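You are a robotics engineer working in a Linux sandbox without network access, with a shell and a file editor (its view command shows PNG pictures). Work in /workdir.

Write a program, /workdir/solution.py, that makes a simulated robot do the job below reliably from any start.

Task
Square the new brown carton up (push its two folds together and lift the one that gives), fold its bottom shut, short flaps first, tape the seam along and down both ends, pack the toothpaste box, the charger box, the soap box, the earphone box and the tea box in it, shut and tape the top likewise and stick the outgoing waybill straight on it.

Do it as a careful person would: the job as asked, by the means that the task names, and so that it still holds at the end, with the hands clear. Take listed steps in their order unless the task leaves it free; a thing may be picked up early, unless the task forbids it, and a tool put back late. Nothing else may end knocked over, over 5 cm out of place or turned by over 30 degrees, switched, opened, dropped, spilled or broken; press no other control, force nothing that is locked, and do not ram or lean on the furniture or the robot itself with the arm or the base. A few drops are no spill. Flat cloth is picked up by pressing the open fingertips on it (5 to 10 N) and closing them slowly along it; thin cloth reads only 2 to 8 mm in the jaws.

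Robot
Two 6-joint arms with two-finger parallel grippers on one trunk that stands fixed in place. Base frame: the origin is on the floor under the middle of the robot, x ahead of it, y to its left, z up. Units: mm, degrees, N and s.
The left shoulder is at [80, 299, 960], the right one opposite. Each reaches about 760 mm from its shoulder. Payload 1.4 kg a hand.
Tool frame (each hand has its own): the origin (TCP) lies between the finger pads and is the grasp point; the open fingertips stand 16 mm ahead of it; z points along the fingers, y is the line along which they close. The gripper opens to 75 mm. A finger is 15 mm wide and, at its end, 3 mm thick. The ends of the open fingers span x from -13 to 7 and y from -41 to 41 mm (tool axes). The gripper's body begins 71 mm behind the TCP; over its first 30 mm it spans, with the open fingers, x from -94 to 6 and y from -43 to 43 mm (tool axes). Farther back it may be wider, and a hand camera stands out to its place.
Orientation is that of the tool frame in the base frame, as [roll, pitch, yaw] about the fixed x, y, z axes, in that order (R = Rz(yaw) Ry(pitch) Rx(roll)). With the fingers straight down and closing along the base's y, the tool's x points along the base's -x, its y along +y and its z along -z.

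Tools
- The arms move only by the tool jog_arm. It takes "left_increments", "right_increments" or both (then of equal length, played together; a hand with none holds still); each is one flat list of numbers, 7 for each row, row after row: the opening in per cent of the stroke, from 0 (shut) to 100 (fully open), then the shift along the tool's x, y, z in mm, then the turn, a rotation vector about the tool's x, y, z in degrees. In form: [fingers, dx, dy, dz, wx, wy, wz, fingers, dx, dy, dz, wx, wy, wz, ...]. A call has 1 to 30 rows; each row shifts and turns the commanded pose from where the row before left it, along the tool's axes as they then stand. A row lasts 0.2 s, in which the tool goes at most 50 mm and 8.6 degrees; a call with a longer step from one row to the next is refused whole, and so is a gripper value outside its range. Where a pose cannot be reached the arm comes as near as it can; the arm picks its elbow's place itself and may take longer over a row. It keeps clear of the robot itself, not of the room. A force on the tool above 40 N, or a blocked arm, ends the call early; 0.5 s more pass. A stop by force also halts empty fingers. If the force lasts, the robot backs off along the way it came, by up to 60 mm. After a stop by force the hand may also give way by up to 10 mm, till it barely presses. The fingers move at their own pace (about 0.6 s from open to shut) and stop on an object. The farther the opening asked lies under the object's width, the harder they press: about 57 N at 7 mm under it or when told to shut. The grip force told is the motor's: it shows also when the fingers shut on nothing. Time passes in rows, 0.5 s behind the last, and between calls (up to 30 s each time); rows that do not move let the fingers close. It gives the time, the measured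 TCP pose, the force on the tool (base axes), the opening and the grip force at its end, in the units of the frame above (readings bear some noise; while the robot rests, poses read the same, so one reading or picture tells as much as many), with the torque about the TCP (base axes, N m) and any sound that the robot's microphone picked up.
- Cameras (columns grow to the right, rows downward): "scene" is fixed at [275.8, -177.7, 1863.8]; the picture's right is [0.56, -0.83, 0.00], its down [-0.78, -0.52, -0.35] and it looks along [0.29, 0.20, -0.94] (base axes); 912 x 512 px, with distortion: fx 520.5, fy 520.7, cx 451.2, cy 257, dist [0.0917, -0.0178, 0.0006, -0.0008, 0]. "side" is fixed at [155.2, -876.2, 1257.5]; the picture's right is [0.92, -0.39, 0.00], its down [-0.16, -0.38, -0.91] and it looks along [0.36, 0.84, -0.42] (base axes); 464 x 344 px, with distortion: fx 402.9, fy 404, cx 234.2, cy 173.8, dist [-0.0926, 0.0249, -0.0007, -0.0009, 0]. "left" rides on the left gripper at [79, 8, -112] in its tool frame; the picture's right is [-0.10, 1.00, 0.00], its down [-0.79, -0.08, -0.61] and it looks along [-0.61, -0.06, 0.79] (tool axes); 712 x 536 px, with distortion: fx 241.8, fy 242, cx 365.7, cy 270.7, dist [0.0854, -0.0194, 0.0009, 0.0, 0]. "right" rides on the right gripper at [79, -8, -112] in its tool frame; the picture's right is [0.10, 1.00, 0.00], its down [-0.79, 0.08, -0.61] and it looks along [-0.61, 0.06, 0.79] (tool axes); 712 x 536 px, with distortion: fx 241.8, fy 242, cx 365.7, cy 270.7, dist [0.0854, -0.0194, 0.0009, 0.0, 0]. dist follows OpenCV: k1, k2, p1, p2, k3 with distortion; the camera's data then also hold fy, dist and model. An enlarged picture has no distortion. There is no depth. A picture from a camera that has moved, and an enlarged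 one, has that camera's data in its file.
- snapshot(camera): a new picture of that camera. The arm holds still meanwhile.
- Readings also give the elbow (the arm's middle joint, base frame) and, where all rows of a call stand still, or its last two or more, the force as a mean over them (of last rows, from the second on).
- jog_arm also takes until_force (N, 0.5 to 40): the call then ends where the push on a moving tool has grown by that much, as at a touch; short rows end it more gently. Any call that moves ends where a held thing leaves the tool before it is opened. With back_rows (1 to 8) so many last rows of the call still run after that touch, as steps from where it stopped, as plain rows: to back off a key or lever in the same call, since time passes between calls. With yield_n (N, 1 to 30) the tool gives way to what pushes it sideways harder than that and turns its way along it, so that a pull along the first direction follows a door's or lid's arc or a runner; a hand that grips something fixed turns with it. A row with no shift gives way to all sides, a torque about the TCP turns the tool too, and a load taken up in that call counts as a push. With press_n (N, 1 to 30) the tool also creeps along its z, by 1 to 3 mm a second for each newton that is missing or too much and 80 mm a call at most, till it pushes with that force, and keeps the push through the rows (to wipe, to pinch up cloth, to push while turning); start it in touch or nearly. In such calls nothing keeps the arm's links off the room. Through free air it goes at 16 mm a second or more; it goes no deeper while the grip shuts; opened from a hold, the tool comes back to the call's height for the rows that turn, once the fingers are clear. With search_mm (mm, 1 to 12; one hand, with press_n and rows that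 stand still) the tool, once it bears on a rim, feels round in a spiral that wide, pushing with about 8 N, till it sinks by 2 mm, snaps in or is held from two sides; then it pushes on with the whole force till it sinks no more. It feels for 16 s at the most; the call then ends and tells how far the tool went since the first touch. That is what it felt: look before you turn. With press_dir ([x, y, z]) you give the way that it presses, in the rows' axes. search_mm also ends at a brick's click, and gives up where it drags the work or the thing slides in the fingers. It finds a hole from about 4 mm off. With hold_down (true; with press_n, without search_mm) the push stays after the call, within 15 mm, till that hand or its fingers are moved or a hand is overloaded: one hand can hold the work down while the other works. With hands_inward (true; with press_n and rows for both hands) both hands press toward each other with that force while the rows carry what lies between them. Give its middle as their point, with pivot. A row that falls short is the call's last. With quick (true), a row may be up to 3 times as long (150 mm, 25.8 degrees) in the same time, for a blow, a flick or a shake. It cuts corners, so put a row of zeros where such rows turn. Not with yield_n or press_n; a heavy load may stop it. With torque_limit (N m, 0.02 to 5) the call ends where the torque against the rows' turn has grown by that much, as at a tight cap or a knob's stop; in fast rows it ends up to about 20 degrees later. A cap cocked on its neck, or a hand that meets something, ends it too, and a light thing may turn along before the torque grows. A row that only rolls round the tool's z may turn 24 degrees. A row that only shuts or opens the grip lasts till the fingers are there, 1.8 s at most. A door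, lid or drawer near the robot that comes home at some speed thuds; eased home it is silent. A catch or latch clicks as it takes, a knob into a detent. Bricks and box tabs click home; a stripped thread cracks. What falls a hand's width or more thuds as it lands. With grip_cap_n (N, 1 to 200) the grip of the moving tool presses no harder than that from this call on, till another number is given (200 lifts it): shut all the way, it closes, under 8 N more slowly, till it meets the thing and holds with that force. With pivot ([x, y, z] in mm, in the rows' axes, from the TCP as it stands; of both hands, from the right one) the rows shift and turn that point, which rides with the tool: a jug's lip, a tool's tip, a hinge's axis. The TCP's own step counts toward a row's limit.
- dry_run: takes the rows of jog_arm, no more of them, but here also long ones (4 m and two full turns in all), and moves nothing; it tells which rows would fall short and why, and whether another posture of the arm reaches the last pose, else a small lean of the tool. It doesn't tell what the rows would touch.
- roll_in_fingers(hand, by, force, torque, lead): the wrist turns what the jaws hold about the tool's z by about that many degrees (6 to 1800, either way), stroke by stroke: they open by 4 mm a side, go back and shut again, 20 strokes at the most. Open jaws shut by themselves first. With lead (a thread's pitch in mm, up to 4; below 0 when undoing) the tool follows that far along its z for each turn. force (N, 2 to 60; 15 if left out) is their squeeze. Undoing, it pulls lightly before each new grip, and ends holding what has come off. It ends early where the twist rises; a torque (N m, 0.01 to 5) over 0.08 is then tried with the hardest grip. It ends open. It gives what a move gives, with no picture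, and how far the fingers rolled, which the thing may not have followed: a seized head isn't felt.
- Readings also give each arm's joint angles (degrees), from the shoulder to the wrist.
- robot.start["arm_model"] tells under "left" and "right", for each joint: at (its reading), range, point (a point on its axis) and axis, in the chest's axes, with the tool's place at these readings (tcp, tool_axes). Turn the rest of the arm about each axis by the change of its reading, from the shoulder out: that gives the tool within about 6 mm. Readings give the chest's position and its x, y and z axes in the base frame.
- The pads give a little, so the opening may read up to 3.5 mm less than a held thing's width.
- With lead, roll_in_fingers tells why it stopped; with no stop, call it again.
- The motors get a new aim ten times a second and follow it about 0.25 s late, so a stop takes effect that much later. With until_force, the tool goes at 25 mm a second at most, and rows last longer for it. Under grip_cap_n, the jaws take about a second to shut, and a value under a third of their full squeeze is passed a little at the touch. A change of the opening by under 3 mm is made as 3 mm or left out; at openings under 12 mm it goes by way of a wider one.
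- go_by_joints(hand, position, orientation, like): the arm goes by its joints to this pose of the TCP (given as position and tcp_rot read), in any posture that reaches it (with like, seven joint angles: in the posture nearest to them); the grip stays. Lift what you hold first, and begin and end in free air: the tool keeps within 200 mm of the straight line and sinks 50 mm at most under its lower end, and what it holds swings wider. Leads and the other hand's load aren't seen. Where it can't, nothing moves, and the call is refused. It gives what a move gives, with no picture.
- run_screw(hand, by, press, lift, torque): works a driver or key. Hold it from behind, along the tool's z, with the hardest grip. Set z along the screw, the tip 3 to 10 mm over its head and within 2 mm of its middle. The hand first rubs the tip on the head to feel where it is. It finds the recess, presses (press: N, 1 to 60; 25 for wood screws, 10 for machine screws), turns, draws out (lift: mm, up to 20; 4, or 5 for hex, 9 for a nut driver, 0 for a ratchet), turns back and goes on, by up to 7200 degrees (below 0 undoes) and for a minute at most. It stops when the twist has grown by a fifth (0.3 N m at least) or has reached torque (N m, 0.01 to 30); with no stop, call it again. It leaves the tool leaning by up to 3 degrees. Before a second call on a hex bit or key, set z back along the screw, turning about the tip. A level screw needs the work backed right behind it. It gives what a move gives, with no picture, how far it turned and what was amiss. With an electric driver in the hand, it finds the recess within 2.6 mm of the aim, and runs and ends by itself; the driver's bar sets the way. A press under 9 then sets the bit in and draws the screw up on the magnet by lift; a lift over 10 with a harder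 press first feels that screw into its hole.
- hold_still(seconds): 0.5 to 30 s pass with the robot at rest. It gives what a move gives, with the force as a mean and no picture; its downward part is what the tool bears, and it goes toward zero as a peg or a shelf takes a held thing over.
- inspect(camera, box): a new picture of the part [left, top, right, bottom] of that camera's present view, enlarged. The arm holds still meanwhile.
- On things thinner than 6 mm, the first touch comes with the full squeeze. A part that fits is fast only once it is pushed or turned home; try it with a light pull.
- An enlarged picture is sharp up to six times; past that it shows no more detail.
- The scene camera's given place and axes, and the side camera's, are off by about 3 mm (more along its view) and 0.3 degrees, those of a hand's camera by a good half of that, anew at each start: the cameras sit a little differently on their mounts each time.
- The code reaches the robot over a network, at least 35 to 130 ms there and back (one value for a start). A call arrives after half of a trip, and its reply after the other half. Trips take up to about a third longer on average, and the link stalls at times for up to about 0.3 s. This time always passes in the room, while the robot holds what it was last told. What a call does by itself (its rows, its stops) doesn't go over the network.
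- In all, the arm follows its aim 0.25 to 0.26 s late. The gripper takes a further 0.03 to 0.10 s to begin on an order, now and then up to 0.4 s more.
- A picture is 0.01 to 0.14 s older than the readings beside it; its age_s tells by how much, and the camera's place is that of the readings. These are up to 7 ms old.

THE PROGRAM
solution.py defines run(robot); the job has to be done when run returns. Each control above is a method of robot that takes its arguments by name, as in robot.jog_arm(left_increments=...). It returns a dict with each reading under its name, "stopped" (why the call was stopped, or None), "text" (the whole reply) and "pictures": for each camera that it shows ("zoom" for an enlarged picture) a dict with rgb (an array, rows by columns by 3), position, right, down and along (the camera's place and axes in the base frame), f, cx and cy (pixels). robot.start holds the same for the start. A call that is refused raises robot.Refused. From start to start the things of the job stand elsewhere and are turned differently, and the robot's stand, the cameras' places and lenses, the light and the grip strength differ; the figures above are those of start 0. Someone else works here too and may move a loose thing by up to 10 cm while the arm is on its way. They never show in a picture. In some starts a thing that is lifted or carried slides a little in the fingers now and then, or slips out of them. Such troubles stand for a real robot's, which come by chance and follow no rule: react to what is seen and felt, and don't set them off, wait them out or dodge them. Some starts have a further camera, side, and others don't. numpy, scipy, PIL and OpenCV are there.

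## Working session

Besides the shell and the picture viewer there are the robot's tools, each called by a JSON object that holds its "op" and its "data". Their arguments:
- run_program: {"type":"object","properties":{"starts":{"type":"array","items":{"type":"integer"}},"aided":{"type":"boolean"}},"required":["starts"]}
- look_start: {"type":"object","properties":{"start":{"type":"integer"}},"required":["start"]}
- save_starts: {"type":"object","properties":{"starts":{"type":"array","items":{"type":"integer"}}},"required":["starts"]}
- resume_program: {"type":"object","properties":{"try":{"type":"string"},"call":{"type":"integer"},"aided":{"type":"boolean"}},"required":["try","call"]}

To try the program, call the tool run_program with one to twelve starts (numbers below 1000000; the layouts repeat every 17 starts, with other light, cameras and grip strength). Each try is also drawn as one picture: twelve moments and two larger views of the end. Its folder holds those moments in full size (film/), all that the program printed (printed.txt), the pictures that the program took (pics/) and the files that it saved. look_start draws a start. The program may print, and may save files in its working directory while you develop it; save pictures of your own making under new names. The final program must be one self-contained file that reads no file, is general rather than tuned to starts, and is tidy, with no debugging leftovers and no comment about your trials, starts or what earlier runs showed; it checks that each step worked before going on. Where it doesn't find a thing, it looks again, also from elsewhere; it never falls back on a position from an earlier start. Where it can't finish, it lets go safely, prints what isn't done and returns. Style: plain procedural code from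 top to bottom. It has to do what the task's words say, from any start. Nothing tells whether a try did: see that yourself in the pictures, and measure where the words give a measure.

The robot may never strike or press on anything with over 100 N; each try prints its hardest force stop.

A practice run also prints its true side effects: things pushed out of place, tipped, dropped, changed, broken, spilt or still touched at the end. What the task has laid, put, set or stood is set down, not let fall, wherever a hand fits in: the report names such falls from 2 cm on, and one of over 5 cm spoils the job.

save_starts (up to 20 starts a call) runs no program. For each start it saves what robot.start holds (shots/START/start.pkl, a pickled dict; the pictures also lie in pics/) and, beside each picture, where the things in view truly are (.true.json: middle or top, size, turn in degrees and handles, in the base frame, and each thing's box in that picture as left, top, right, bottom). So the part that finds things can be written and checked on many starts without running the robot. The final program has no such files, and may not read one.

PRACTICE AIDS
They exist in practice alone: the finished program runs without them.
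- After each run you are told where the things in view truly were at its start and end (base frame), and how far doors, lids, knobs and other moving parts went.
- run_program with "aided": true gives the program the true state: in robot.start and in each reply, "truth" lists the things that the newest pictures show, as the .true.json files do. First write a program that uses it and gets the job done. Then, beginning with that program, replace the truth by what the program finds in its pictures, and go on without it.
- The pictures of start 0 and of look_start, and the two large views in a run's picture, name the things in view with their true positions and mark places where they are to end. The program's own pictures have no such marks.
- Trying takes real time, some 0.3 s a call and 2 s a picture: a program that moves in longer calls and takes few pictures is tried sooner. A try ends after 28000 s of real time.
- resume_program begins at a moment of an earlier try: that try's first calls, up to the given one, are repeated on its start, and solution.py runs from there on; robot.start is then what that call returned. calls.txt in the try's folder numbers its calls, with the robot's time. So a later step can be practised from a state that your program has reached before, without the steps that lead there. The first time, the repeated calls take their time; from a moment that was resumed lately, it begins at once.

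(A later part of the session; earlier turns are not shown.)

View /workdir/view/a.png

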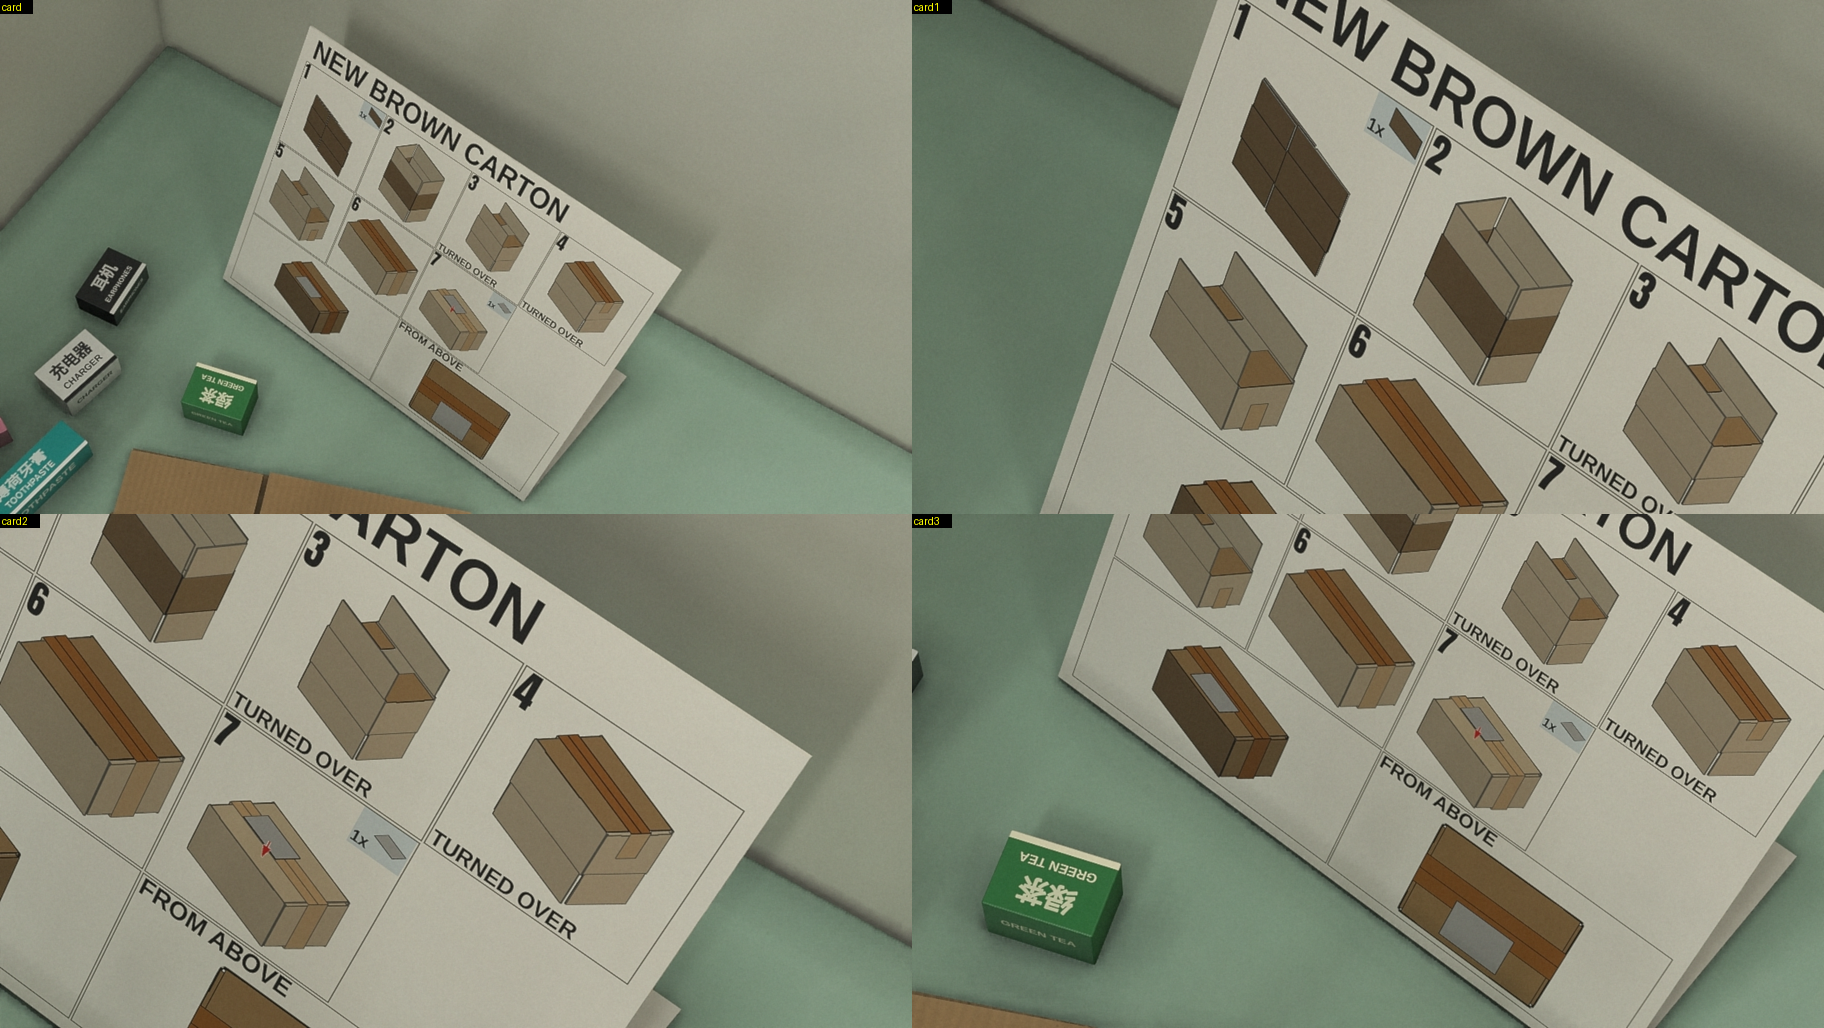

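View /workdir/view/b.png

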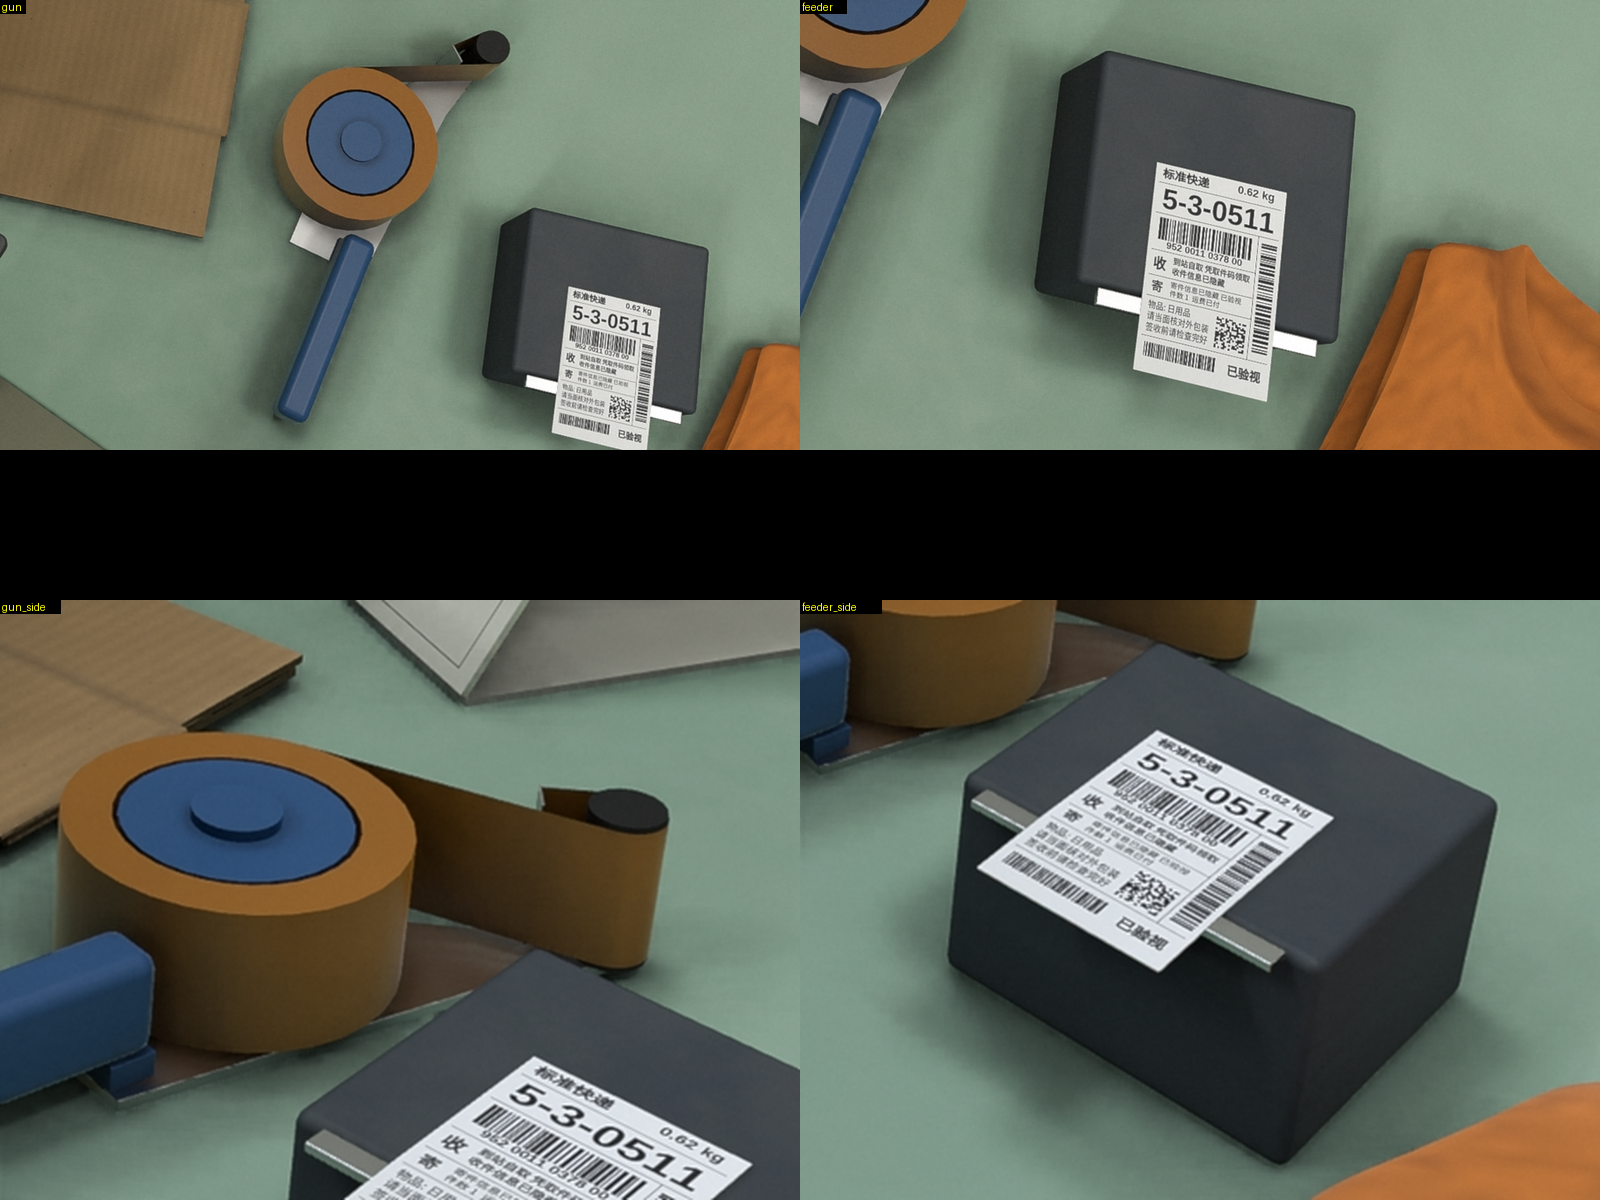

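```bash
cd /workdir; cat > solution.py <<'EOF'
import numpy as np, time, os
from PIL import Image
def run(robot):
    def show(tag, r):
        print(tag, 'clock', r.get('clock'), 'L', r.get('left_position'), r.get('left_tcp_rot'), 'R', r.get('right_position'), r.get('right_tcp_rot'), r.get('right_contact_force'), r['stopped'], list(r['pictures']) if 'pictures' in r else None, len(r.get('truth',[])), round(time.time()-t0,1))
    t0=time.time()
    r=robot.jog_arm(right_increments=[100,0,0,0,0,0,0]); show('still',r); print(r['text']); print(r.keys())
    for i in range(3):
        r=robot.jog_arm(right_increments=[100,0,0,0,0,0,0]); show('still',r)
    for i in range(3):
        r=robot.jog_arm(right_increments=[100,-20,-20,0,0,0,0]*3); show('fw',r)
    for i in range(3):
        r=robot.jog_arm(right_increments=[100,0,0,0,0,0,0]); show('still',r)
    for i in range(3):
        r=robot.jog_arm(right_increments=[100,20,20,0,0,0,0]*3); show('bw',r)
    for i in range(6):
        r=robot.jog_arm(right_increments=[100,-1,0,0,0,0,0]); show('1mm',r)
    r=robot.jog_arm(right_increments=[100,0,0,0,0,0,0]*30); show('30 still',r)
    r=robot.dry_run(right_increments=[100,-200,0,0,0,0,0]*3); print(r)
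    r=robot.dry_run(right_increments=[100,-20,0,0,0,0,0]*3); print(r['text'])
    r=robot.snapshot(camera='scene'); show('snap',r); print(r['text'], r.keys())
    r=robot.hold_still(seconds=0.5); show('hold',r); print(r['text'])
    r=robot.go_by_joints(hand='right', position=[300,-350,1000], orientation=[180,0,180]); show('gbj',r); print(r['text'])
EOF
```

```text
(no output)
```

{"op": "run_program", "data": {"starts": [16], "aided": true}}

```text
start 16: the program ran to its end; ended at 26 s after 25 calls; force stops 0; side effects: none; picture: runs/003_start16/film.png
truly, at the start (base frame, mm): new brown carton middle [500.0, 110.0, 752.0], turned -90.0 degrees; toothpaste box middle [378.0, 442.0, 767.0], turned -103.0 degrees; new brown carton inside top [455.0, 110.0, 828.0], turned -90.0 degrees; charger box middle [420.0, 312.0, 767.0], turned 28.0 degrees; soap box middle [568.0, 400.0, 765.0], turned 120.0 degrees; earphone box middle [683.0, 219.0, 764.0], turned 124.0 degrees; tea box middle [666.0, 398.0, 770.0], turned -55.0 degrees; outgoing waybill middle [490.0, -405.0, 825.0], turned -90.0 degrees; new brown carton back bottom flap middle [411.0, -40.0, 761.0], turned to 0.0 degrees (shut 90.0, open 0.0); new brown carton left bottom flap middle [415.0, 145.0, 758.0], turned to 0.0 degrees (shut 90.0, open 0.0); new brown carton right bottom flap middle [415.0, -75.0, 754.0], turned to -0.0 degrees (shut 90.0, open 0.0); new brown carton front bottom flap middle [411.0, 110.0, 752.0], turned to 0.0 degrees (shut 90.0, open 0.0); new brown carton left wall middle [500.0, 145.0, 758.0], turned to 2.0 degrees (shut 90.0, open 0.0); new brown carton back wall middle [500.0, -40.0, 761.0], turned to 178.0 degrees (shut 90.0, open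 0.0); new brown carton right wall middle [500.0, -75.0, 754.0], turned to 2.0 degrees (shut 90.0, open 0.0); door lever middle [189.0, 572.0, 1021.0], turned to -0.0 degrees (shut 0.0, open 40.0)
truly, at the end (base frame, mm): new brown carton middle [500.0, 110.0, 752.0], turned -90.0 degrees; toothpaste box middle [378.0, 442.0, 767.0], turned -103.0 degrees; new brown carton inside top [455.0, 110.0, 828.0], turned -90.0 degrees; charger box middle [420.0, 312.0, 767.0], turned 28.0 degrees; soap box middle [568.0, 400.0, 765.0], turned 120.0 degrees; earphone box middle [683.0, 219.0, 764.0], turned 124.0 degrees; tea box middle [666.0, 398.0, 770.0], turned -55.0 degrees; outgoing waybill middle [490.0, -405.0, 825.0], turned -90.0 degrees; new brown carton left bottom flap middle [415.0, 145.0, 758.0], turned to 0.0 degrees (shut 90.0, open 0.0); new brown carton front bottom flap middle [411.0, 110.0, 752.0], turned to 0.0 degrees (shut 90.0, open 0.0); new brown carton left wall middle [500.0, 145.0, 758.0], turned to 2.0 degrees (shut 90.0, open 0.0); label feeder middle [526.0, -405.0, 787.0], turned -90.0 degrees; door lever middle [189.0, 572.0, 1021.0], turned to -0.0 degrees (shut 0.0, open 40.0); blue tape gun middle [534.0, -256.0, 779.0], turned 10.0 degrees; new brown carton left top flap middle [585.0, 145.0, 758.0], turned to 0.0 degrees (shut 90.0, open 0.0); new brown carton back bottom flap middle [411.0, -40.0, 761.0], turned to 0.0 degrees (shut 90.0, open 0.0)
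truly, parts that move: new brown carton back bottom flap turns from 90 (shut) to 0 (open) degrees: 0 at the start, 0 to 0 on the way, 0 at the end; new brown carton left bottom flap turns from 90 (shut) to 0 (open) degrees: 0 at the start, 0 to 0 on the way, 0 at the end; new brown carton right bottom flap turns from 90 (shut) to 0 (open) degrees: -0 at the start, -0 to -0 on the way, -0 at the end; new brown carton front bottom flap turns from 90 (shut) to 0 (open) degrees: 0 at the start, 0 to 0 on the way, 0 at the end; new brown carton left wall turns from 90 (shut) to 0 (open) degrees: 2 at the start, 2 to 2 on the way, 2 at the end; new brown carton back wall turns from 90 (shut) to 0 (open) degrees: 178 at the start, 178 to 178 on the way, 178 at the end; new brown carton right wall turns from 90 (shut) to 0 (open) degrees: 2 at the start, 2 to 2 on the way, 2 at the end; door lever turns from 0 (shut) to 40 (open) degrees: -0 at the start, -0 to -0 on the way, -0 at the end
'name': 'new brown carton back wall', 'centre': [500.0, -40.0, 761.0], 'moves': 'turns', 'axis': [-1.0, 0.0, 0.0], 'pivot': [500.0, -150.0, 759.0], 'now': 178.0, 'shut_open': [90.0, 0.0]}, {'name': 'new brown carton right wall', 'centre': [500.0, -75.0, 754.0], 'moves': 'turns', 'axis': [-1.0, 0.0, 0.0], 'pivot': [500.0, 0.0, 753.0], 'now': 2.0, 'shut_open': [90.0, 0.0]}, {'name': 'door lever', 'centre': [189.0, 572.0, 1021.0], 'handles': [[158.0, 494.0, 1022.0]], 'moves': 'turns', 'axis': [0.0, -1.0, 0.0], 'pivot': [228.0, 552.0, 1020.0], 'now': -0.0, 'shut_open': [0.0, 40.0]}], 'pictures': {}}
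every row is in reach
snap clock None L None None R None None None None ['scene'] 16 9.2
taken dict_keys(['stopped', 'text', 'taken', 'truth', 'pictures'])
hold clock 24.8 L [305.4, 253.2, 964.9] [179.4, 0.5, 179.9] R [277.6, 2.7, 968.9] [178.7, 0.3, -179.8] [-2.2, -2.5, -1.3] None [] 16 9.5
clock: 24.8
left_position: [305.4, 253.2, 964.9]
left_tcp_rot: [179.4, 0.5, 179.9]
left_contact_force: [0.1, -0.8, 0.5]
left_mean force: [-0.2, 0.0, -0.27]
left_wrist_torque: [0.04, 0.01, -0.01]
left_finger_gap: 75.0
left_grip_force: 0.0
left_joint angles: [9.6, 4.4, 0.0, 103.3, 71.9, 90.7, 9.5]
left_elbow: [100.0, 293.0, 1222.8]
right_position: [277.6, 2.7, 968.9]
right_tcp_rot: [178.7, 0.3, -179.8]
right_contact_force: [-2.2, -2.5, -1.3]
right_mean force: [-3.06, -2.56, -1.65]
right_wrist_torque: [0.03, 0.01, -0.05]
right_finger_gap: 75.0
right_grip_force: 0.1
right_joint angles: [48.9, 27.9, 0.0, 72.2, 78.7, 89.4, 48.7]
right_elbow: [154.1, -192.0, 1193.0]
chest position: [-0.2, -0.0, 960.0]
chest axes: [[1.0, 0.0, 0.0], [0.0, 1.0, 0.0], [0.0, 0.0, 1.0]]
gbj clock 26.2 L [305.4, 253.0, 965.0] [179.4, 0.5, 179.8] R [305.6, -350.5, 998.7] [-179.8, 0.4, 179.8] [4.1, 0.9, 2.4] None [] 16 10.1
clock: 26.2
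left_position: [305.4, 253.0, 965.0]
left_tcp_rot: [179.4, 0.5, 179.8]
left_contact_force: [-0.1, -0.5, -0.1]
left_wrist_torque: [-0.02, 0.0, 0.0]
left_finger_gap: 75.0
left_grip_force: 0.0
left_joint angles: [9.6, 4.4, 0.0, 103.3, 71.9, 90.7, 9.5]
left_elbow: [100.0, 293.0, 1222.8]
right_position: [305.6, -350.5, 998.7]
right_tcp_rot: [-179.8, 0.4, 179.8]
right_contact_force: [4.1, 0.9, 2.4]
right_wrist_torque: [-0.01, -0.05, -0.06]
right_finger_gap: 75.0
right_grip_force: 0.1
right_joint angles: [-9.8, 4.5, 0.0, 95.6, 79.5, 90.2, -9.6]
right_elbow: [99.9, -307.1, 1222.9]
chest position: [-0.2, -0.0, 960.0]
chest axes: [[1.0, -0.0001, 0.0], [0.0001, 1.0, 0.0], [0.0, 0.0, 1.0]]
```

```bash
cd /workdir; cut -c1-700 runs/003*/printed.txt | head -90; ls runs/003*/pics
```

```text
still clock 0.8 L [305.3, 253.3, 964.9] [179.4, 0.4, 179.9] R [272.7, 2.6, 967.4] [179.0, 0.0, -179.7] [0.0, -0.9, -0.6] None [] 16 0.3
clock: 0.8
left_position: [305.3, 253.3, 964.9]
left_tcp_rot: [179.4, 0.4, 179.9]
left_contact_force: [-0.5, 0.3, 0.4]
left_mean force: [0.17, 0.29, 0.06]
left_wrist_torque: [0.0, 0.03, 0.0]
left_finger_gap: 75.0
left_grip_force: 0.0
left_joint angles: [9.6, 4.4, 0.0, 103.3, 71.9, 90.7, 9.5]
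left_elbow: [100.0, 293.0, 1222.8]
right_position: [272.7, 2.6, 967.4]
right_tcp_rot: [179.0, 0.0, -179.7]
right_contact_force: [0.0, -0.9, -0.6]
right_mean force: [0.24, 0.3, 0.14]
right_wrist_torque: [0.01, -0.03, 0.0]
right_finger_gap: 75.0
right_grip_force: 0.1
right_joint angles: [49.5, 27.5, 0.0, 73.3, 78.5, 89.4, 49.2]
right_elbow: [151.9, -192.0, 1193.9]
right joints allow a turn about the tool's z of: [70.0, -170.0]
chest position: [-0.2, -0.0, 960.0]
chest axes: [[1.0, 0.0, 0.0], [0.0, 1.0, 0.0], [0.0, 0.0, 1.0]]
dict_keys(['stopped', 'text', 'clock', 'left_position', 'left_tcp_rot', 'left_contact_force', 'left_mean force', 'left_wrist_torque', 'left_finger_gap', 'left_grip_force', 'left_joint angles', 'left_elbow', 'right_position', 'right_tcp_rot', 'right_contact_force', 'right_mean force', 'right_wrist_torque', 'right_finger_gap', 'right_grip_force', 'right_joint angles', 'right_elbow', "right joints allow a turn about the tool's z of", 'chest position', 'chest axes', 'truth', 'pictures'])
still clock 1.6 L [305.3, 253.3, 964.9] [179.4, 0.4, 179.9] R [272.7, 2.6, 967.4] [179.0, 0.0, -179.7] [0.0, -0.5, -0.2] None [] 16 0.6
still clock 2.4 L [305.3, 253.3, 964.9] [179.4, 0.4, 179.9] R [272.7, 2.6, 967.4] [179.0, 0.0, -179.7] [-1.0, 0.2, 1.3] None [] 16 0.8
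still clock 3.1 L [305.3, 253.3, 964.9] [179.4, 0.4, 179.9] R [272.7, 2.6, 967.4] [179.0, 0.0, -179.7] [-0.3, 0.6, -0.4] None [] 16 1.1
fw clock 4.3 L [305.3, 253.2, 964.9] [179.4, 0.4, 179.9] R [331.1, -55.2, 968.7] [178.9, 0.5, -179.9] [-7.3, -4.3, -3.4] None [] 16 1.5
fw clock 5.4 L [305.3, 253.2, 964.9] [179.4, 0.4, 179.9] R [394.3, -115.1, 967.1] [179.0, 0.9, 180.0] [-7.1, -3.2, -2.6] None [] 16 1.9
fw clock 6.7 L [305.4, 253.1, 964.9] [179.4, 0.4, 179.9] R [450.8, -176.3, 965.9] [179.4, 0.9, -180.0] [-10.5, -3.5, -5.0] None [] 16 2.5
still clock 7.4 L [305.3, 253.2, 964.9] [179.4, 0.5, 179.9] R [451.2, -176.3, 966.1] [179.3, 1.0, -180.0] [-5.7, -0.9, -2.1] None [] 16 2.7
still clock 8.2 L [305.3, 253.2, 964.9] [179.4, 0.5, 179.9] R [451.3, -176.3, 966.1] [179.3, 1.0, -180.0] [-5.2, -1.5, -3.1] None [] 16 3.0
still clock 8.9 L [305.3, 253.2, 964.9] [179.4, 0.5, 179.9] R [451.3, -176.3, 966.1] [179.3, 1.0, -180.0] [-4.6, -2.1, -2.4] None [] 16 3.2
bw clock 10.1 L [305.3, 253.2, 964.9] [179.4, 0.5, 179.9] R [394.0, -119.6, 962.4] [179.8, -0.6, -179.4] [7.2, 2.5, 2.3] None [] 16 3.5
bw clock 11.2 L [305.4, 253.2, 964.9] [179.4, 0.5, 179.9] R [331.4, -58.0, 961.4] [179.9, -0.7, -179.5] [6.6, 4.8, 2.1] None [] 16 3.9
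bw clock 12.4 L [305.4, 253.2, 964.9] [179.4, 0.5, 179.9] R [271.7, -1.0, 962.9] [179.9, -0.7, -179.4] [2.9, 2.3, 0.7] None [] 16 4.5
1mm clock 13.3 L [305.4, 253.2, 964.9] [179.4, 0.5, 179.9] R [271.7, -1.1, 962.9] [179.9, -0.8, -179.5] [-0.3, -1.0, -1.2] None [] 16 4.8
1mm clock 14.1 L [305.4, 253.2, 964.9] [179.4, 0.5, 179.9] R [272.7, -0.6, 963.8] [179.7, -0.6, -179.6] [-0.8, -1.6, -2.2] None [] 16 5.1
1mm clock 14.8 L [305.4, 253.2, 964.9] [179.4, 0.5, 179.9] R [273.7, 0.7, 965.6] [179.4, -0.3, -179.6] [-2.2, -2.4, -1.7] None [] 16 5.3
1mm clock 15.6 L [305.4, 253.2, 964.9] [179.4, 0.5, 179.9] R [275.4, 1.4, 966.8] [179.1, -0.1, -179.6] [-2.3, -2.1, -2.2] None [] 16 5.6
1mm clock 16.3 L [305.4, 253.2, 964.9] [179.4, 0.5, 179.9] R [276.4, 1.6, 967.7] [179.0, 0.1, -179.7] [-3.4, -2.7, -1.7] None [] 16 5.9
1mm clock 17.1 L [305.4, 253.2, 964.9] [179.4, 0.5, 179.9] R [277.1, 2.5, 968.7] [178.7, 0.3, -179.7] [-3.7, -2.9, -2.4] None [] 16 6.3
30 still clock 23.6 L [305.4, 253.2, 964.9] [179.4, 0.5, 179.9] R [277.5, 2.6, 968.9] [178.7, 0.3, -179.8] [-3.3, -2.2, -1.7] None [] 16 8.1
{'stopped': None, 'text': 'right hand would fall short: row 1, 2, 3 (row 1: joint 4 at its end (1 is at the shoulder); short by 131.0 mm and 0.0 degrees; no clear posture reaches the last pose from here)', 'right hand would fall short': 'row 1, 2, 3 (row 1: joint 4 at its end (1 is at the shoulder); short by 131.0 mm and 0.0 degrees; no clear posture reaches the last pose from here)', 'truth': [{'name': 'new brown carton', 'centre': [500.0, 110.0, 752.0], 'size': [220.0, 101.0, 4.0], 'yaw': -90.0, 'tilt': 0, 'foot_top_z': [750.0, 753.0]}, {'name': 'toothpaste box', 'centre': [378.0, 442.0, 767.0], 'size': [145.0, 40.0, 34.0], 'yaw': -103.0, 'tilt': 0, 'foot_top_z': [750.0, 784.0]}, {'name': 
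every row is in reach
snap clock None L None None R None None None None ['scene'] 16 9.2
taken dict_keys(['stopped', 'text', 'taken', 'truth', 'pictures'])
hold clock 24.8 L [305.4, 253.2, 964.9] [179.4, 0.5, 179.9] R [277.6, 2.7, 968.9] [178.7, 0.3, -179.8] [-2.2, -2.5, -1.3] None [] 16 9.5
clock: 24.8
left_position: [305.4, 253.2, 964.9]
left_tcp_rot: [179.4, 0.5, 179.9]
left_contact_force: [0.1, -0.8, 0.5]
left_mean force: [-0.2, 0.0, -0.27]
left_wrist_torque: [0.04, 0.01, -0.01]
left_finger_gap: 75.0
left_grip_force: 0.0
left_joint angles: [9.6, 4.4, 0.0, 103.3, 71.9, 90.7, 9.5]
left_elbow: [100.0, 293.0, 1222.8]
right_position: [277.6, 2.7, 968.9]
right_tcp_rot: [178.7, 0.3, -179.8]
right_contact_force: [-2.2, -2.5, -1.3]
right_mean force: [-3.06, -2.56, -1.65]
right_wrist_torque: [0.03, 0.01, -0.05]
right_finger_gap: 75.0
right_grip_force: 0.1
right_joint angles: [48.9, 27.9, 0.0, 72.2, 78.7, 89.4, 48.7]
right_elbow: [154.1, -192.0, 1193.0]
chest position: [-0.2, -0.0, 960.0]
chest axes: [[1.0, 0.0, 0.0], [0.0, 1.0, 0.0], [0.0, 0.0, 1.0]]
gbj clock 26.2 L [305.4, 253.0, 965.0] [179.4, 0.5, 179.8] R [305.6, -350.5, 998.7] [-179.8, 0.4, 179.8] [4.1, 0.9, 2.4] None [] 16 10.1
clock: 26.2
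left_position: [305.4, 253.0, 965.0]
left_tcp_rot: [179.4, 0.5, 179.8]
left_contact_force: [-0.1, -0.5, -0.1]
left_wrist_torque: [-0.02, 0.0, 0.0]
left_finger_gap: 75.0
left_grip_force: 0.0
left_joint angles: [9.6, 4.4, 0.0, 103.3, 71.9, 90.7, 9.5]
left_elbow: [100.0, 293.0, 1222.8]
right_position: [305.6, -350.5, 998.7]
right_tcp_rot: [-179.8, 0.4, 179.8]
right_contact_force: [4.1, 0.9, 2.4]
right_wrist_torque: [-0.01, -0.05, -0.06]
right_finger_gap: 75.0
right_grip_force: 0.1
right_joint angles: [-9.8, 4.5, 0.0, 95.6, 79.5, 90.2, -9.6]
right_elbow: [99.9, -307.1, 1222.9]
chest position: [-0.2, -0.0, 960.0]
chest axes: [[1.0, -0.0001, 0.0], [0.0001, 1.0, 0.0], [0.0, 0.0, 1.0]]
000_left.json
000_left.png
000_right.json
000_right.png
000_scene.json
000_scene.png
000_side.json
000_side.png
027_scene.json
027_scene.png
```

```bash
cd /workdir; cat > an1.py <<'EOF'
import json,pickle,numpy as np
from scipy.spatial.transform import Rotation as Rot
from scipy.optimize import least_squares
np.set_printoptions(precision=2,suppress=True,linewidth=160)
def proj(c,P,dx=np.zeros(6)):
    R=np.array([c['right'],c['down'],c['along']]).T
    R=Rot.from_rotvec(np.radians(dx[3:])).as_matrix()@R
    q=(P-c['position']-dx[:3])@R
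    x,y=q[:,0]/q[:,2],q[:,1]/q[:,2]
    k1,k2,p1,p2,k3=c['dist']; r2=x*x+y*y; s=1+k1*r2+k2*r2*r2
    return np.c_[c['f']*(x*s+2*p1*x*y+p2*(r2+2*x*x))+c['cx'], c['fy']*(y*s+p1*(r2+2*y*y)+2*p2*x*y)+c['cy']]
def corners(t):
    a=np.radians(t['yaw']);R=Rot.from_euler('z',a).as_matrix()
    s=np.array(t['size'])/2
    return np.array([t['centre']+R@(s*[i,j,k]) for i in(-1,1) for j in(-1,1) for k in(-1,1)])
for s in range(17):
    d=pickle.load(open(f'shots/{s}/start.pkl','rb'))
    for cam in ['scene','left','right']:
        c=d['pictures'][cam]
        T=[t for t in json.load(open(f'shots/{s}/pics/000_{cam}.true.json'))['things'] if 'box' in t and 'size' in t and t['name'].endswith('box')]
        out=[]
        for t in T:
            p=proj(c,corners(t)); b=np.r_[p.min(0),p.max(0)]
            out.append(np.array(t['box'])-b)
        if out: print(s,cam,len(out),np.median(out,0), c['f'], c['rgb'].shape)
    if s>7: break
# kinematics
for s in (0,3):
  d=pickle.load(open(f'shots/{s}/start.pkl','rb'))
  for h in ('left','right'):
    m=d['arm_model'][h]
    P=np.array(m['point']);A=np.array(m['axis']);at=m['at'];T=np.eye(4);T[:3,:3]=np.array(m['tool_axes']).T;T[:3,3]=m['tcp']
    # bring to zero config, joint 5 at 90
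    ref=[0,0,0,90,0,90,0]
    for j in range(7):
        if j==2: continue
        R=Rot.from_rotvec(A[j]/np.linalg.norm(A[j])*np.radians(ref[j]-at[j])).as_matrix()
        for k in range(j+1,7): P[k]=P[j]+R@(P[k]-P[j]);A[k]=R@A[k]
        T[:3,3]=P[j]+R@(T[:3,3]-P[j]);T[:3,:3]=R@T[:3,:3]
    print(h);print(np.c_[P,A]);print(T[:3])
EOF
python3 an1.py
```

```text
0 scene 5 [3.03 2.23 2.11 1.65] 520.5 (512, 912, 3)
0 left 5 [-1.85 -3.71 -2.75 -4.64] 241.8 (536, 712, 3)
0 right 4 [15.07 24.09 12.82 23.06] 241.8 (536, 712, 3)
1 scene 5 [ 0.86 -1.61  0.39 -1.84] 572.3 (512, 912, 3)
1 left 5 [ 12.1   -9.73  17.   -10.39] 241.8 (536, 712, 3)
1 right 5 [ 13.26 -10.17  19.06  -8.62] 241.8 (536, 712, 3)
2 scene 5 [-3.6   2.4  -4.85  1.82] 640.2 (512, 912, 3)
2 left 4 [10.2  -0.62  7.45  0.48] 241.8 (536, 712, 3)
2 right 5 [11.31  4.53  9.61  3.06] 241.8 (536, 712, 3)
3 scene 4 [ 0.46  2.89 -0.8   2.3 ] 572.3 (512, 912, 3)
3 left 5 [-0.66 -4.37 -2.56 -3.5 ] 241.8 (536, 712, 3)
3 right 2 [ 8.59 -9.08  9.32 -9.27] 241.8 (536, 712, 3)
4 scene 5 [3.74 1.48 3.64 0.99] 559.9 (512, 912, 3)
4 left 5 [4.98 1.31 2.89 0.65] 241.8 (536, 712, 3)
4 right 4 [13.67 12.2  15.   15.09] 241.8 (536, 712, 3)
5 scene 5 [ 0.94 -1.58  0.34 -2.67] 673.0 (512, 912, 3)
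5 left 4 [ 4.44 10.45  0.27 12.56] 241.8 (536, 712, 3)
5 right 5 [17.53 -1.47 16.34  0.42] 241.8 (536, 712, 3)
6 scene 5 [ 1.42 -1.12  0.77 -1.98] 673.0 (512, 912, 3)
6 left 4 [1.56 4.57 0.99 3.85] 241.8 (536, 712, 3)
6 right 4 [-26.98  13.05 -36.45  10.94] 241.8 (536, 712, 3)
7 scene 5 [-2.23  0.39 -2.27  0.79] 631.9 (512, 912, 3)
7 left 5 [ 4.53 -3.91  3.68 -4.5 ] 241.8 (536, 712, 3)
7 right 4 [13.12 11.3  15.83 11.69] 241.8 (536, 712, 3)
8 scene 5 [ 0.58  1.9  -0.25  1.7 ] 543.9 (512, 912, 3)
8 left 5 [ 0.53 -0.26 -1.03 -1.87] 241.8 (536, 712, 3)
8 right 5 [17.43 15.93 13.88 15.97] 241.8 (536, 712, 3)
left
[[ 60.   300.   -40.9    0.     0.    -1.  ]
 [ 80.03 300.03   0.    -0.     1.     0.  ]
 [ 80.03 300.03   0.     0.     0.     0.  ]
 [ 80.   300.02 263.95  -0.     1.    -0.  ]
 [324.98 299.96 323.98  -0.     1.    -0.  ]
 [398.98 300.02 363.49  -0.    -0.     1.  ]
 [434.29 300.   323.99  -1.    -0.    -0.  ]]
[[  0.    -0.     1.   565.27]
 [  0.     1.     0.   300.02]
 [ -1.    -0.     0.   280.02]]
right
[[  60.   -300.    -40.9     0.      0.      1.  ]
 [  80.02 -299.96   -0.      0.      1.      0.  ]
 [  80.02 -299.96   -0.      0.      0.      0.  ]
 [  79.97 -300.    264.      0.      1.      0.  ]
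 [ 325.02 -300.04  324.      0.      1.      0.  ]
 [ 399.04 -299.98  363.46   -0.     -0.     -1.  ]
 [ 434.33 -299.99  323.94    1.     -0.     -0.  ]]
[[  -0.      0.      1.    565.34]
 [  -0.      1.     -0.   -300.02]
 [  -1.     -0.     -0.    280.  ]]
left
[[ 60.   300.   -40.9    0.     0.    -1.  ]
 [ 79.98 300.    -0.     0.     1.     0.  ]
 [ 79.98 300.    -0.     0.     0.     0.  ]
 [ 79.98 299.94 263.98   0.     1.     0.  ]
 [324.98 299.95 323.97   0.     1.     0.  ]
 [398.97 299.97 363.5    0.    -0.     1.  ]
 [434.28 299.92 324.    -1.     0.     0.  ]]
[[ -0.     0.     1.   565.27]
 [  0.     1.    -0.   299.99]
 [ -1.     0.    -0.   279.95]]
right
[[  60.   -300.    -40.9     0.      0.      1.  ]
 [  80.02 -299.96    0.      0.      1.      0.  ]
 [  80.02 -299.96    0.      0.      0.      0.  ]
 [  79.94 -299.95  263.99    0.      1.     -0.  ]
 [ 324.98 -300.02  324.05    0.      1.      0.  ]
 [ 399.04 -300.07  363.52    0.     -0.     -1.  ]
 [ 434.29 -300.01  324.01    1.     -0.      0.  ]]
[[   0.      0.      1.    565.28]
 [   0.      1.     -0.   -300.01]
 [  -1.      0.      0.    280.  ]]
```

```bash
cd /workdir; mkdir -p dev; cat > dev/base.py <<'EOF'
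import numpy as np, pickle, time, os
from scipy.spatial.transform import Rotation as Rot
from PIL import Image
np.set_printoptions(precision=1,suppress=True,linewidth=170)
HANDS=('left','right')
SIDE={'left':1.0,'right':-1.0}
LOW=np.array([-148.,-88,2,-88,2,-118]); HIGH=np.array([173.,118,175,88,178,118])
REF=np.array([0.,0,90,0,90,0])
def rot(axis,deg):
    a=np.asarray(axis,float); a=a/np.linalg.norm(a); t=np.radians(deg)
    K=np.array([[0,-a[2],a[1]],[a[2],0,-a[0]],[-a[1],a[0],0]])
    return np.eye(3)+np.sin(t)*K+(1-np.cos(t))*K@K
X,Y,Z=np.eye(3)
def pose(p,R=np.eye(3)):
    T=np.eye(4);T[:3,:3]=R;T[:3,3]=p;return T
def inv(T):
    return pose(-T[:3,:3].T@T[:3,3],T[:3,:3].T)
def rv(R): return np.degrees(Rot.from_matrix(R).as_rotvec())
def vr(w): return Rot.from_rotvec(np.radians(w)).as_matrix()
def joints_model(h):
    s=SIDE[h];y=300*s
    P=np.array([[60,y,960],[80,y,960],[80,y,1224],[325,y,1284],[399,y,1284],[434.3,y,1284.]])
    A=np.array([[0,0,-s],[0,1,0],[0,1,0],[0,1,0],[0,0,s],[-s,0,0.]])
    return P,A,pose([565.3,y,1240],np.array([[0,0,1],[0,1,0],[-1,0,0.]]))
def fk(h,q,full=False):
    P,A,T0=joints_model(h);M=np.eye(4);ps=[];ax=[];Ms=[]
    for j in range(6):
        ps.append(M[:3,:3]@P[j]+M[:3,3]);ax.append(M[:3,:3]@A[j])
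        R=rot(A[j],q[j]-REF[j]);M=M@pose(P[j]-R@P[j],R);Ms.append(M)
    T=M@T0
    return (T,np.array(ps),np.array(ax),Ms) if full else T
def jac(h,q):
    T,ps,ax,_=fk(h,q,True)
    return T,np.r_[np.cross(ax,T[:3,3]-ps).T*np.pi/180,ax.T]
def ik(h,T,q0=None,it=60):
    q=np.array(q0 if q0 is not None else [0,10,90,60,90,0],float);W=np.array([1,1,1,3,3,3.])
    for i in range(it):
        F,J=jac(h,q);e=np.r_[T[:3,3]-F[:3,3],rv(T[:3,:3]@F[:3,:3].T)]*W
        if np.linalg.norm(e)<0.02:break
        J=J*W[:,None];d=np.linalg.solve(J.T@J+0.05*np.eye(6),J.T@e)
        d*=min(1,20/np.abs(d).max());q=np.clip(q+d,LOW,HIGH)
    return q,np.linalg.norm(e)
def margin(q): return np.minimum(q-LOW,HIGH-q).min()
def down(yaw=0,pitch=0,roll=0):
    """fingers down; yaw about z; pitch>0 points the fingers forward; roll>0 points them to the left"""
    return rot(Z,yaw)@rot(Y,-pitch)@rot(X,roll)@np.diag([-1.,1,-1])
S={}
def note(r):
    if 'left_position' in r:
        S['r']=r
    if r.get('truth'): S['truth']={t['name']:t for t in r['truth']}
    return r
def read(h):
    r=S['r'];return pose(r[h+'_position'],Rot.from_euler('xyz',r[h+'_tcp_rot'],degrees=True).as_matrix())
def qof(h): return np.array(S['r'][h+'_joint angles'])[[0,1,3,4,5,6]]
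def force(h): return np.array(S['r'].get(h+'_mean force',S['r'][h+'_contact_force']))
def begin(robot):
    S['robot']=robot;S['n']=0;S['t0']=time.time()
    note(robot.start)
    if 'left_position' not in robot.start: note(robot.hold_still(seconds=0.5))
    S['cmd']={h:read(h) for h in HANDS};S['grip']={h:100. for h in HANDS}
def blend(A,B,t):
    return pose(A[:3,3]+(B[:3,3]-A[:3,3])*t,A[:3,:3]@vr(rv(A[:3,:3].T@B[:3,:3])*t))
def steps(A,B,v,w):
    return max(np.linalg.norm(B[:3,3]-A[:3,3])/v,np.linalg.norm(rv(A[:3,:3].T@B[:3,:3]))/w)
def play(tracks,grips=None,**kw):
    """tracks: hand -> list of poses, one a row"""
    n=len(next(iter(tracks.values())));r=None
    for a in range(0,n,30):
        args={}
        for h,tr in tracks.items():
            rows=[];C=S['cmd'][h]
            for k,T in enumerate(tr[a:a+30]):
                D=inv(C)@T;C=T
                if grips and h in grips: S['grip'][h]=float(grips[h][a+k] if np.ndim(grips[h]) else grips[h])
                rows+=[S['grip'][h],*map(float,D[:3,3]),*map(float,rv(D[:3,:3]))]
            args[h+'_increments']=rows;S['cmd'][h]=C
        r=note(S['robot'].jog_arm(**args,**kw))
        if r['stopped']:
            print('STOPPED',r['stopped'])
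            for h in tracks:S['cmd'][h]=read(h)
            break
    return r
def move(v=40,w=8,grips=None,kw={},**ways):
    ways={h:([T] if isinstance(T,np.ndarray) else list(T)) for h,T in ways.items()}
    m=max(map(len,ways.values()));tr={h:[] for h in ways};C={h:S['cmd'][h] for h in ways}
    for k in range(m):
        G={h:W[min(k,len(W)-1)] for h,W in ways.items()}
        n=max(1,int(np.ceil(max(steps(C[h],G[h],v,w) for h in ways)-1e-6)))
        for h in ways: tr[h]+=[blend(C[h],G[h],(i+1)/n) for i in range(n)]
        C=G
    return play(tr,grips,**kw)
def grip(h,pct,n=1,**kw): return play({h:[S['cmd'][h]]*n},{h:pct},**kw)
def by_joints(h,T,like=None):
    kw={} if like is None else {'like':[float(x) for x in np.insert(like,2,0)]}
    r=note(S['robot'].go_by_joints(hand=h,position=[float(x) for x in T[:3,3]],orientation=[float(x) for x in Rot.from_matrix(T[:3,:3]).as_euler('xyz',degrees=True)],**kw))
    S['cmd'][h]=T;return r
def snap(cam,name=None):
    p=note(S['robot'].snapshot(camera=cam))['pictures'][cam]
    if name: Image.fromarray(p['rgb']).save(name+'.png')
    return p
def zoom(cam,box,name=None):
    p=note(S['robot'].inspect(camera=cam,box=[int(b) for b in box]))['pictures']['zoom']
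    if name: Image.fromarray(p['rgb']).save(name+'.png')
    return p
def proj(c,P):
    q=(np.atleast_2d(P)-c['position'])@np.array([c['right'],c['down'],c['along']]).T
    x,y=q[:,0]/q[:,2],q[:,1]/q[:,2]
    k1,k2,p1,p2,k3=c.get('dist',np.zeros(5)); r2=x*x+y*y; s=1+k1*r2+k2*r2*r2
    return np.c_[c['f']*(x*s+2*p1*x*y+p2*(r2+2*x*x))+c['cx'], c.get('fy',c['f'])*(y*s+p1*(r2+2*y*y)+2*p2*x*y)+c['cy']]
def zoom_at(cam,P,r,name=None):
    c=S['robot'].start['pictures'].get(cam) or S.setdefault('cam_'+cam,None)
    if c is None: c=S['cam_'+cam]=snap(cam)
    u=proj(c,P)[0];k=r*c['f']/np.linalg.norm(np.array(P)-c['position']);H,W=c['rgb'].shape[:2]
    return zoom(cam,[max(0,u[0]-k),max(0,u[1]-k),min(W,u[0]+k),min(H,u[1]+k)],name)
EOF
cat > solution.py <<'EOF'
import sys; sys.path.insert(0,'/workdir/dev')
from base import *
def run(robot):
    begin(robot)
    rng=np.random.default_rng(1)
    print('fk check',[fk(h,qof(h))-read(h) for h in HANDS])
    park={h:pose([150,SIDE[h]*380,1050],down(0,0)) for h in HANDS}
    park['left']=pose([130,300,1050],down(0,0))
    move(**park)
    D={'scene':snap('scene','scene'),'truth':S['truth'],'views':[]}
    for h in HANDS:
        k=0
        while k<22:
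            p=np.array([rng.uniform(280,520),rng.uniform(-100,330) if h=='left' else rng.uniform(-300,200),rng.uniform(880,1020)])
            R=down(rng.uniform(-70,70),rng.uniform(-25,45),rng.uniform(-40,40))
            T=pose(p,R);q,e=ik(h,T,qof(h))
            if e>0.1 or margin(q)<5: continue
            c=T@[79,0,-112,1]; d=R@[-0.77,0,0.64]
            hit=c[:3]+d*(760-c[2])/d[2]
            if d[2]>-0.5 or not(380<hit[0]<720 and -150<hit[1]<400): continue
            try: by_joints(h,T,q)
            except robot.Refused as ex: print(ex); continue
            pic=snap(h,f'{h}{k:02d}')
            D['views'].append(dict(h=h,pic=pic,r={a:b for a,b in S['r'].items() if a!='pictures'},truth=S['truth'],cmd=T,qcmd=q))
            k+=1
        by_joints(h,park[h])
    pickle.dump(D,open('data.pkl','wb'))
    print(time.time()-S['t0'])
EOF
```

```text
(no output)
```

{"op": "run_program", "data": {"starts": [16], "aided": true}}

```text
start 16: the program crashed; ended at 38 s after 47 calls; force stops 0; side effects: none; picture: runs/004_start16/film.png
truly, at the start (base frame, mm): new brown carton middle [500.0, 110.0, 752.0], turned -90.0 degrees; toothpaste box middle [378.0, 442.0, 767.0], turned -103.0 degrees; new brown carton inside top [455.0, 110.0, 828.0], turned -90.0 degrees; charger box middle [420.0, 312.0, 767.0], turned 28.0 degrees; soap box middle [568.0, 400.0, 765.0], turned 120.0 degrees; earphone box middle [683.0, 219.0, 764.0], turned 124.0 degrees; tea box middle [666.0, 398.0, 770.0], turned -55.0 degrees; outgoing waybill middle [490.0, -405.0, 825.0], turned -90.0 degrees; new brown carton back bottom flap middle [411.0, -40.0, 761.0], turned to 0.0 degrees (shut 90.0, open 0.0); new brown carton left bottom flap middle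 [415.0, 145.0, 758.0], turned to 0.0 degrees (shut 90.0, open 0.0); new brown carton right bottom flap middle [415.0, -75.0, 754.0], turned to -0.0 degrees (shut 90.0, open 0.0); new brown carton front bottom flap middle [411.0, 110.0, 752.0], turned to 0.0 degrees (shut 90.0, open 0.0); new brown carton left wall middle [500.0, 145.0, 758.0], turned to 2.0 degrees (shut 90.0, open 0.0); new brown carton back wall middle [500.0, -40.0, 761.0], turned to 178.0 degrees (shut 90.0, open 0.0); new brown carton right wall middle [500.0, -75.0, 754.0], turned to 2.0 degrees (shut 90.0, open 0.0); door lever middle [189.0, 572.0, 1021.0], turned to -0.0 degrees (shut 0.0, open 40.0)
truly, at the end (base frame, mm): new brown carton middle [500.0, 110.0, 752.0], turned -90.0 degrees; toothpaste box middle [378.0, 442.0, 767.0], turned -103.0 degrees; new brown carton inside top [455.0, 110.0, 828.0], turned -90.0 degrees; charger box middle [420.0, 312.0, 767.0], turned 28.0 degrees; soap box middle [568.0, 400.0, 765.0], turned 120.0 degrees; earphone box middle [683.0, 219.0, 764.0], turned 124.0 degrees; tea box middle [666.0, 398.0, 770.0], turned -55.0 degrees; outgoing waybill middle [490.0, -405.0, 825.0], turned -90.0 degrees; new brown carton left bottom flap middle [415.0, 145.0, 758.0], turned to 0.0 degrees (shut 90.0, open 0.0); new brown carton front bottom flap middle [411.0, 110.0, 752.0], turned to 0.0 degrees (shut 90.0, open 0.0); new brown carton left wall middle [500.0, 145.0, 758.0], turned to 2.0 degrees (shut 90.0, open 0.0); new brown carton left top flap middle [585.0, 145.0, 758.0], turned to 0.0 degrees (shut 90.0, open 0.0); new brown carton front top flap middle [589.0, 110.0, 752.0], turned to 0.0 degrees (shut 90.0, open 0.0); new brown carton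 back bottom flap middle [411.0, -40.0, 761.0], turned to 0.0 degrees (shut 90.0, open 0.0); new brown carton back wall middle [500.0, -40.0, 761.0], turned to 178.0 degrees (shut 90.0, open 0.0); new brown carton right bottom flap middle [415.0, -75.0, 754.0], turned to -0.0 degrees (shut 90.0, open 0.0)
truly, parts that move: new brown carton back bottom flap turns from 90 (shut) to 0 (open) degrees: 0 at the start, 0 to 0 on the way, 0 at the end; new brown carton left bottom flap turns from 90 (shut) to 0 (open) degrees: 0 at the start, 0 to 0 on the way, 0 at the end; new brown carton right bottom flap turns from 90 (shut) to 0 (open) degrees: -0 at the start, -0 to -0 on the way, -0 at the end; new brown carton front bottom flap turns from 90 (shut) to 0 (open) degrees: 0 at the start, 0 to 0 on the way, 0 at the end; new brown carton left wall turns from 90 (shut) to 0 (open) degrees: 2 at the start, 2 to 2 on the way, 2 at the end; new brown carton back wall turns from 90 (shut) to 0 (open) degrees: 178 at the start, 178 to 178 on the way, 178 at the end; new brown carton right wall turns from 90 (shut) to 0 (open) degrees: 2 at the start, 2 to 2 on the way, 2 at the end; door lever turns from 0 (shut) to 40 (open) degrees: -0 at the start, -0 to -0 on the way, -0 at the end
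fk check [array([[ 0. , -0. ,  0. ,  0.4],
       [-0. , -0. ,  0. ,  0.1],
       [-0. ,  0. ,  0. ,  0.3],
       [ 0. ,  0. ,  0. ,  0. ]]), array([[ 0. , -0. ,  0. , -0.4],
       [-0. ,  0. , -0. ,  0.2],
       [-0. , -0. , -0. , -0.5],
       [ 0. ,  0. ,  0. ,  0. ]])]
Traceback (most recent call last):
  File "solution.py", line 26, in run
    by_joints(h,park[h])
    ~~~~~~~~~^^^^^^^^^^^
  File "/workdir/dev/base.py", line 96, in by_joints
    r=note(S['robot'].go_by_joints(hand=h,position=[float(x) for x in T[:3,3]],orientation=[float(x) for x in Rot.from_matrix(T[:3,:3]).as_euler('xyz',degrees=True)],**kw))
           ~~~~~~~~~~~~~~~~~~~~~~~^^^^^^^^^^^^^^^^^^^^^^^^^^^^^^^^^^^^^^^^^^^^^^^^^^^^^^^^^^^^^^^^^^^^^^^^^^^^^^^^^^^^^^^^^^^^^^^^^^^^^^^^^^^^^^^^^^^^^^^^^^^^^^^^^^^^^^^^^
Refused: it found no way there; nothing moved
```

```bash
cd /workdir; python3 - <<'EOF'
s=open('solution.py').read()
s=s.replace("""    park={h:pose([150,SIDE[h]*380,1050],down(0,0)) for h in HANDS}
    park['left']=pose([130,300,1050],down(0,0))
""","""    park={h:pose([200,SIDE[h]*300,1010],down(0,0)) for h in HANDS}
""").replace("    print('fk check',[fk(h,qof(h))-read(h) for h in HANDS])\n","")
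open('solution.py','w').write(s)
EOF
```

```text
(no output)
```

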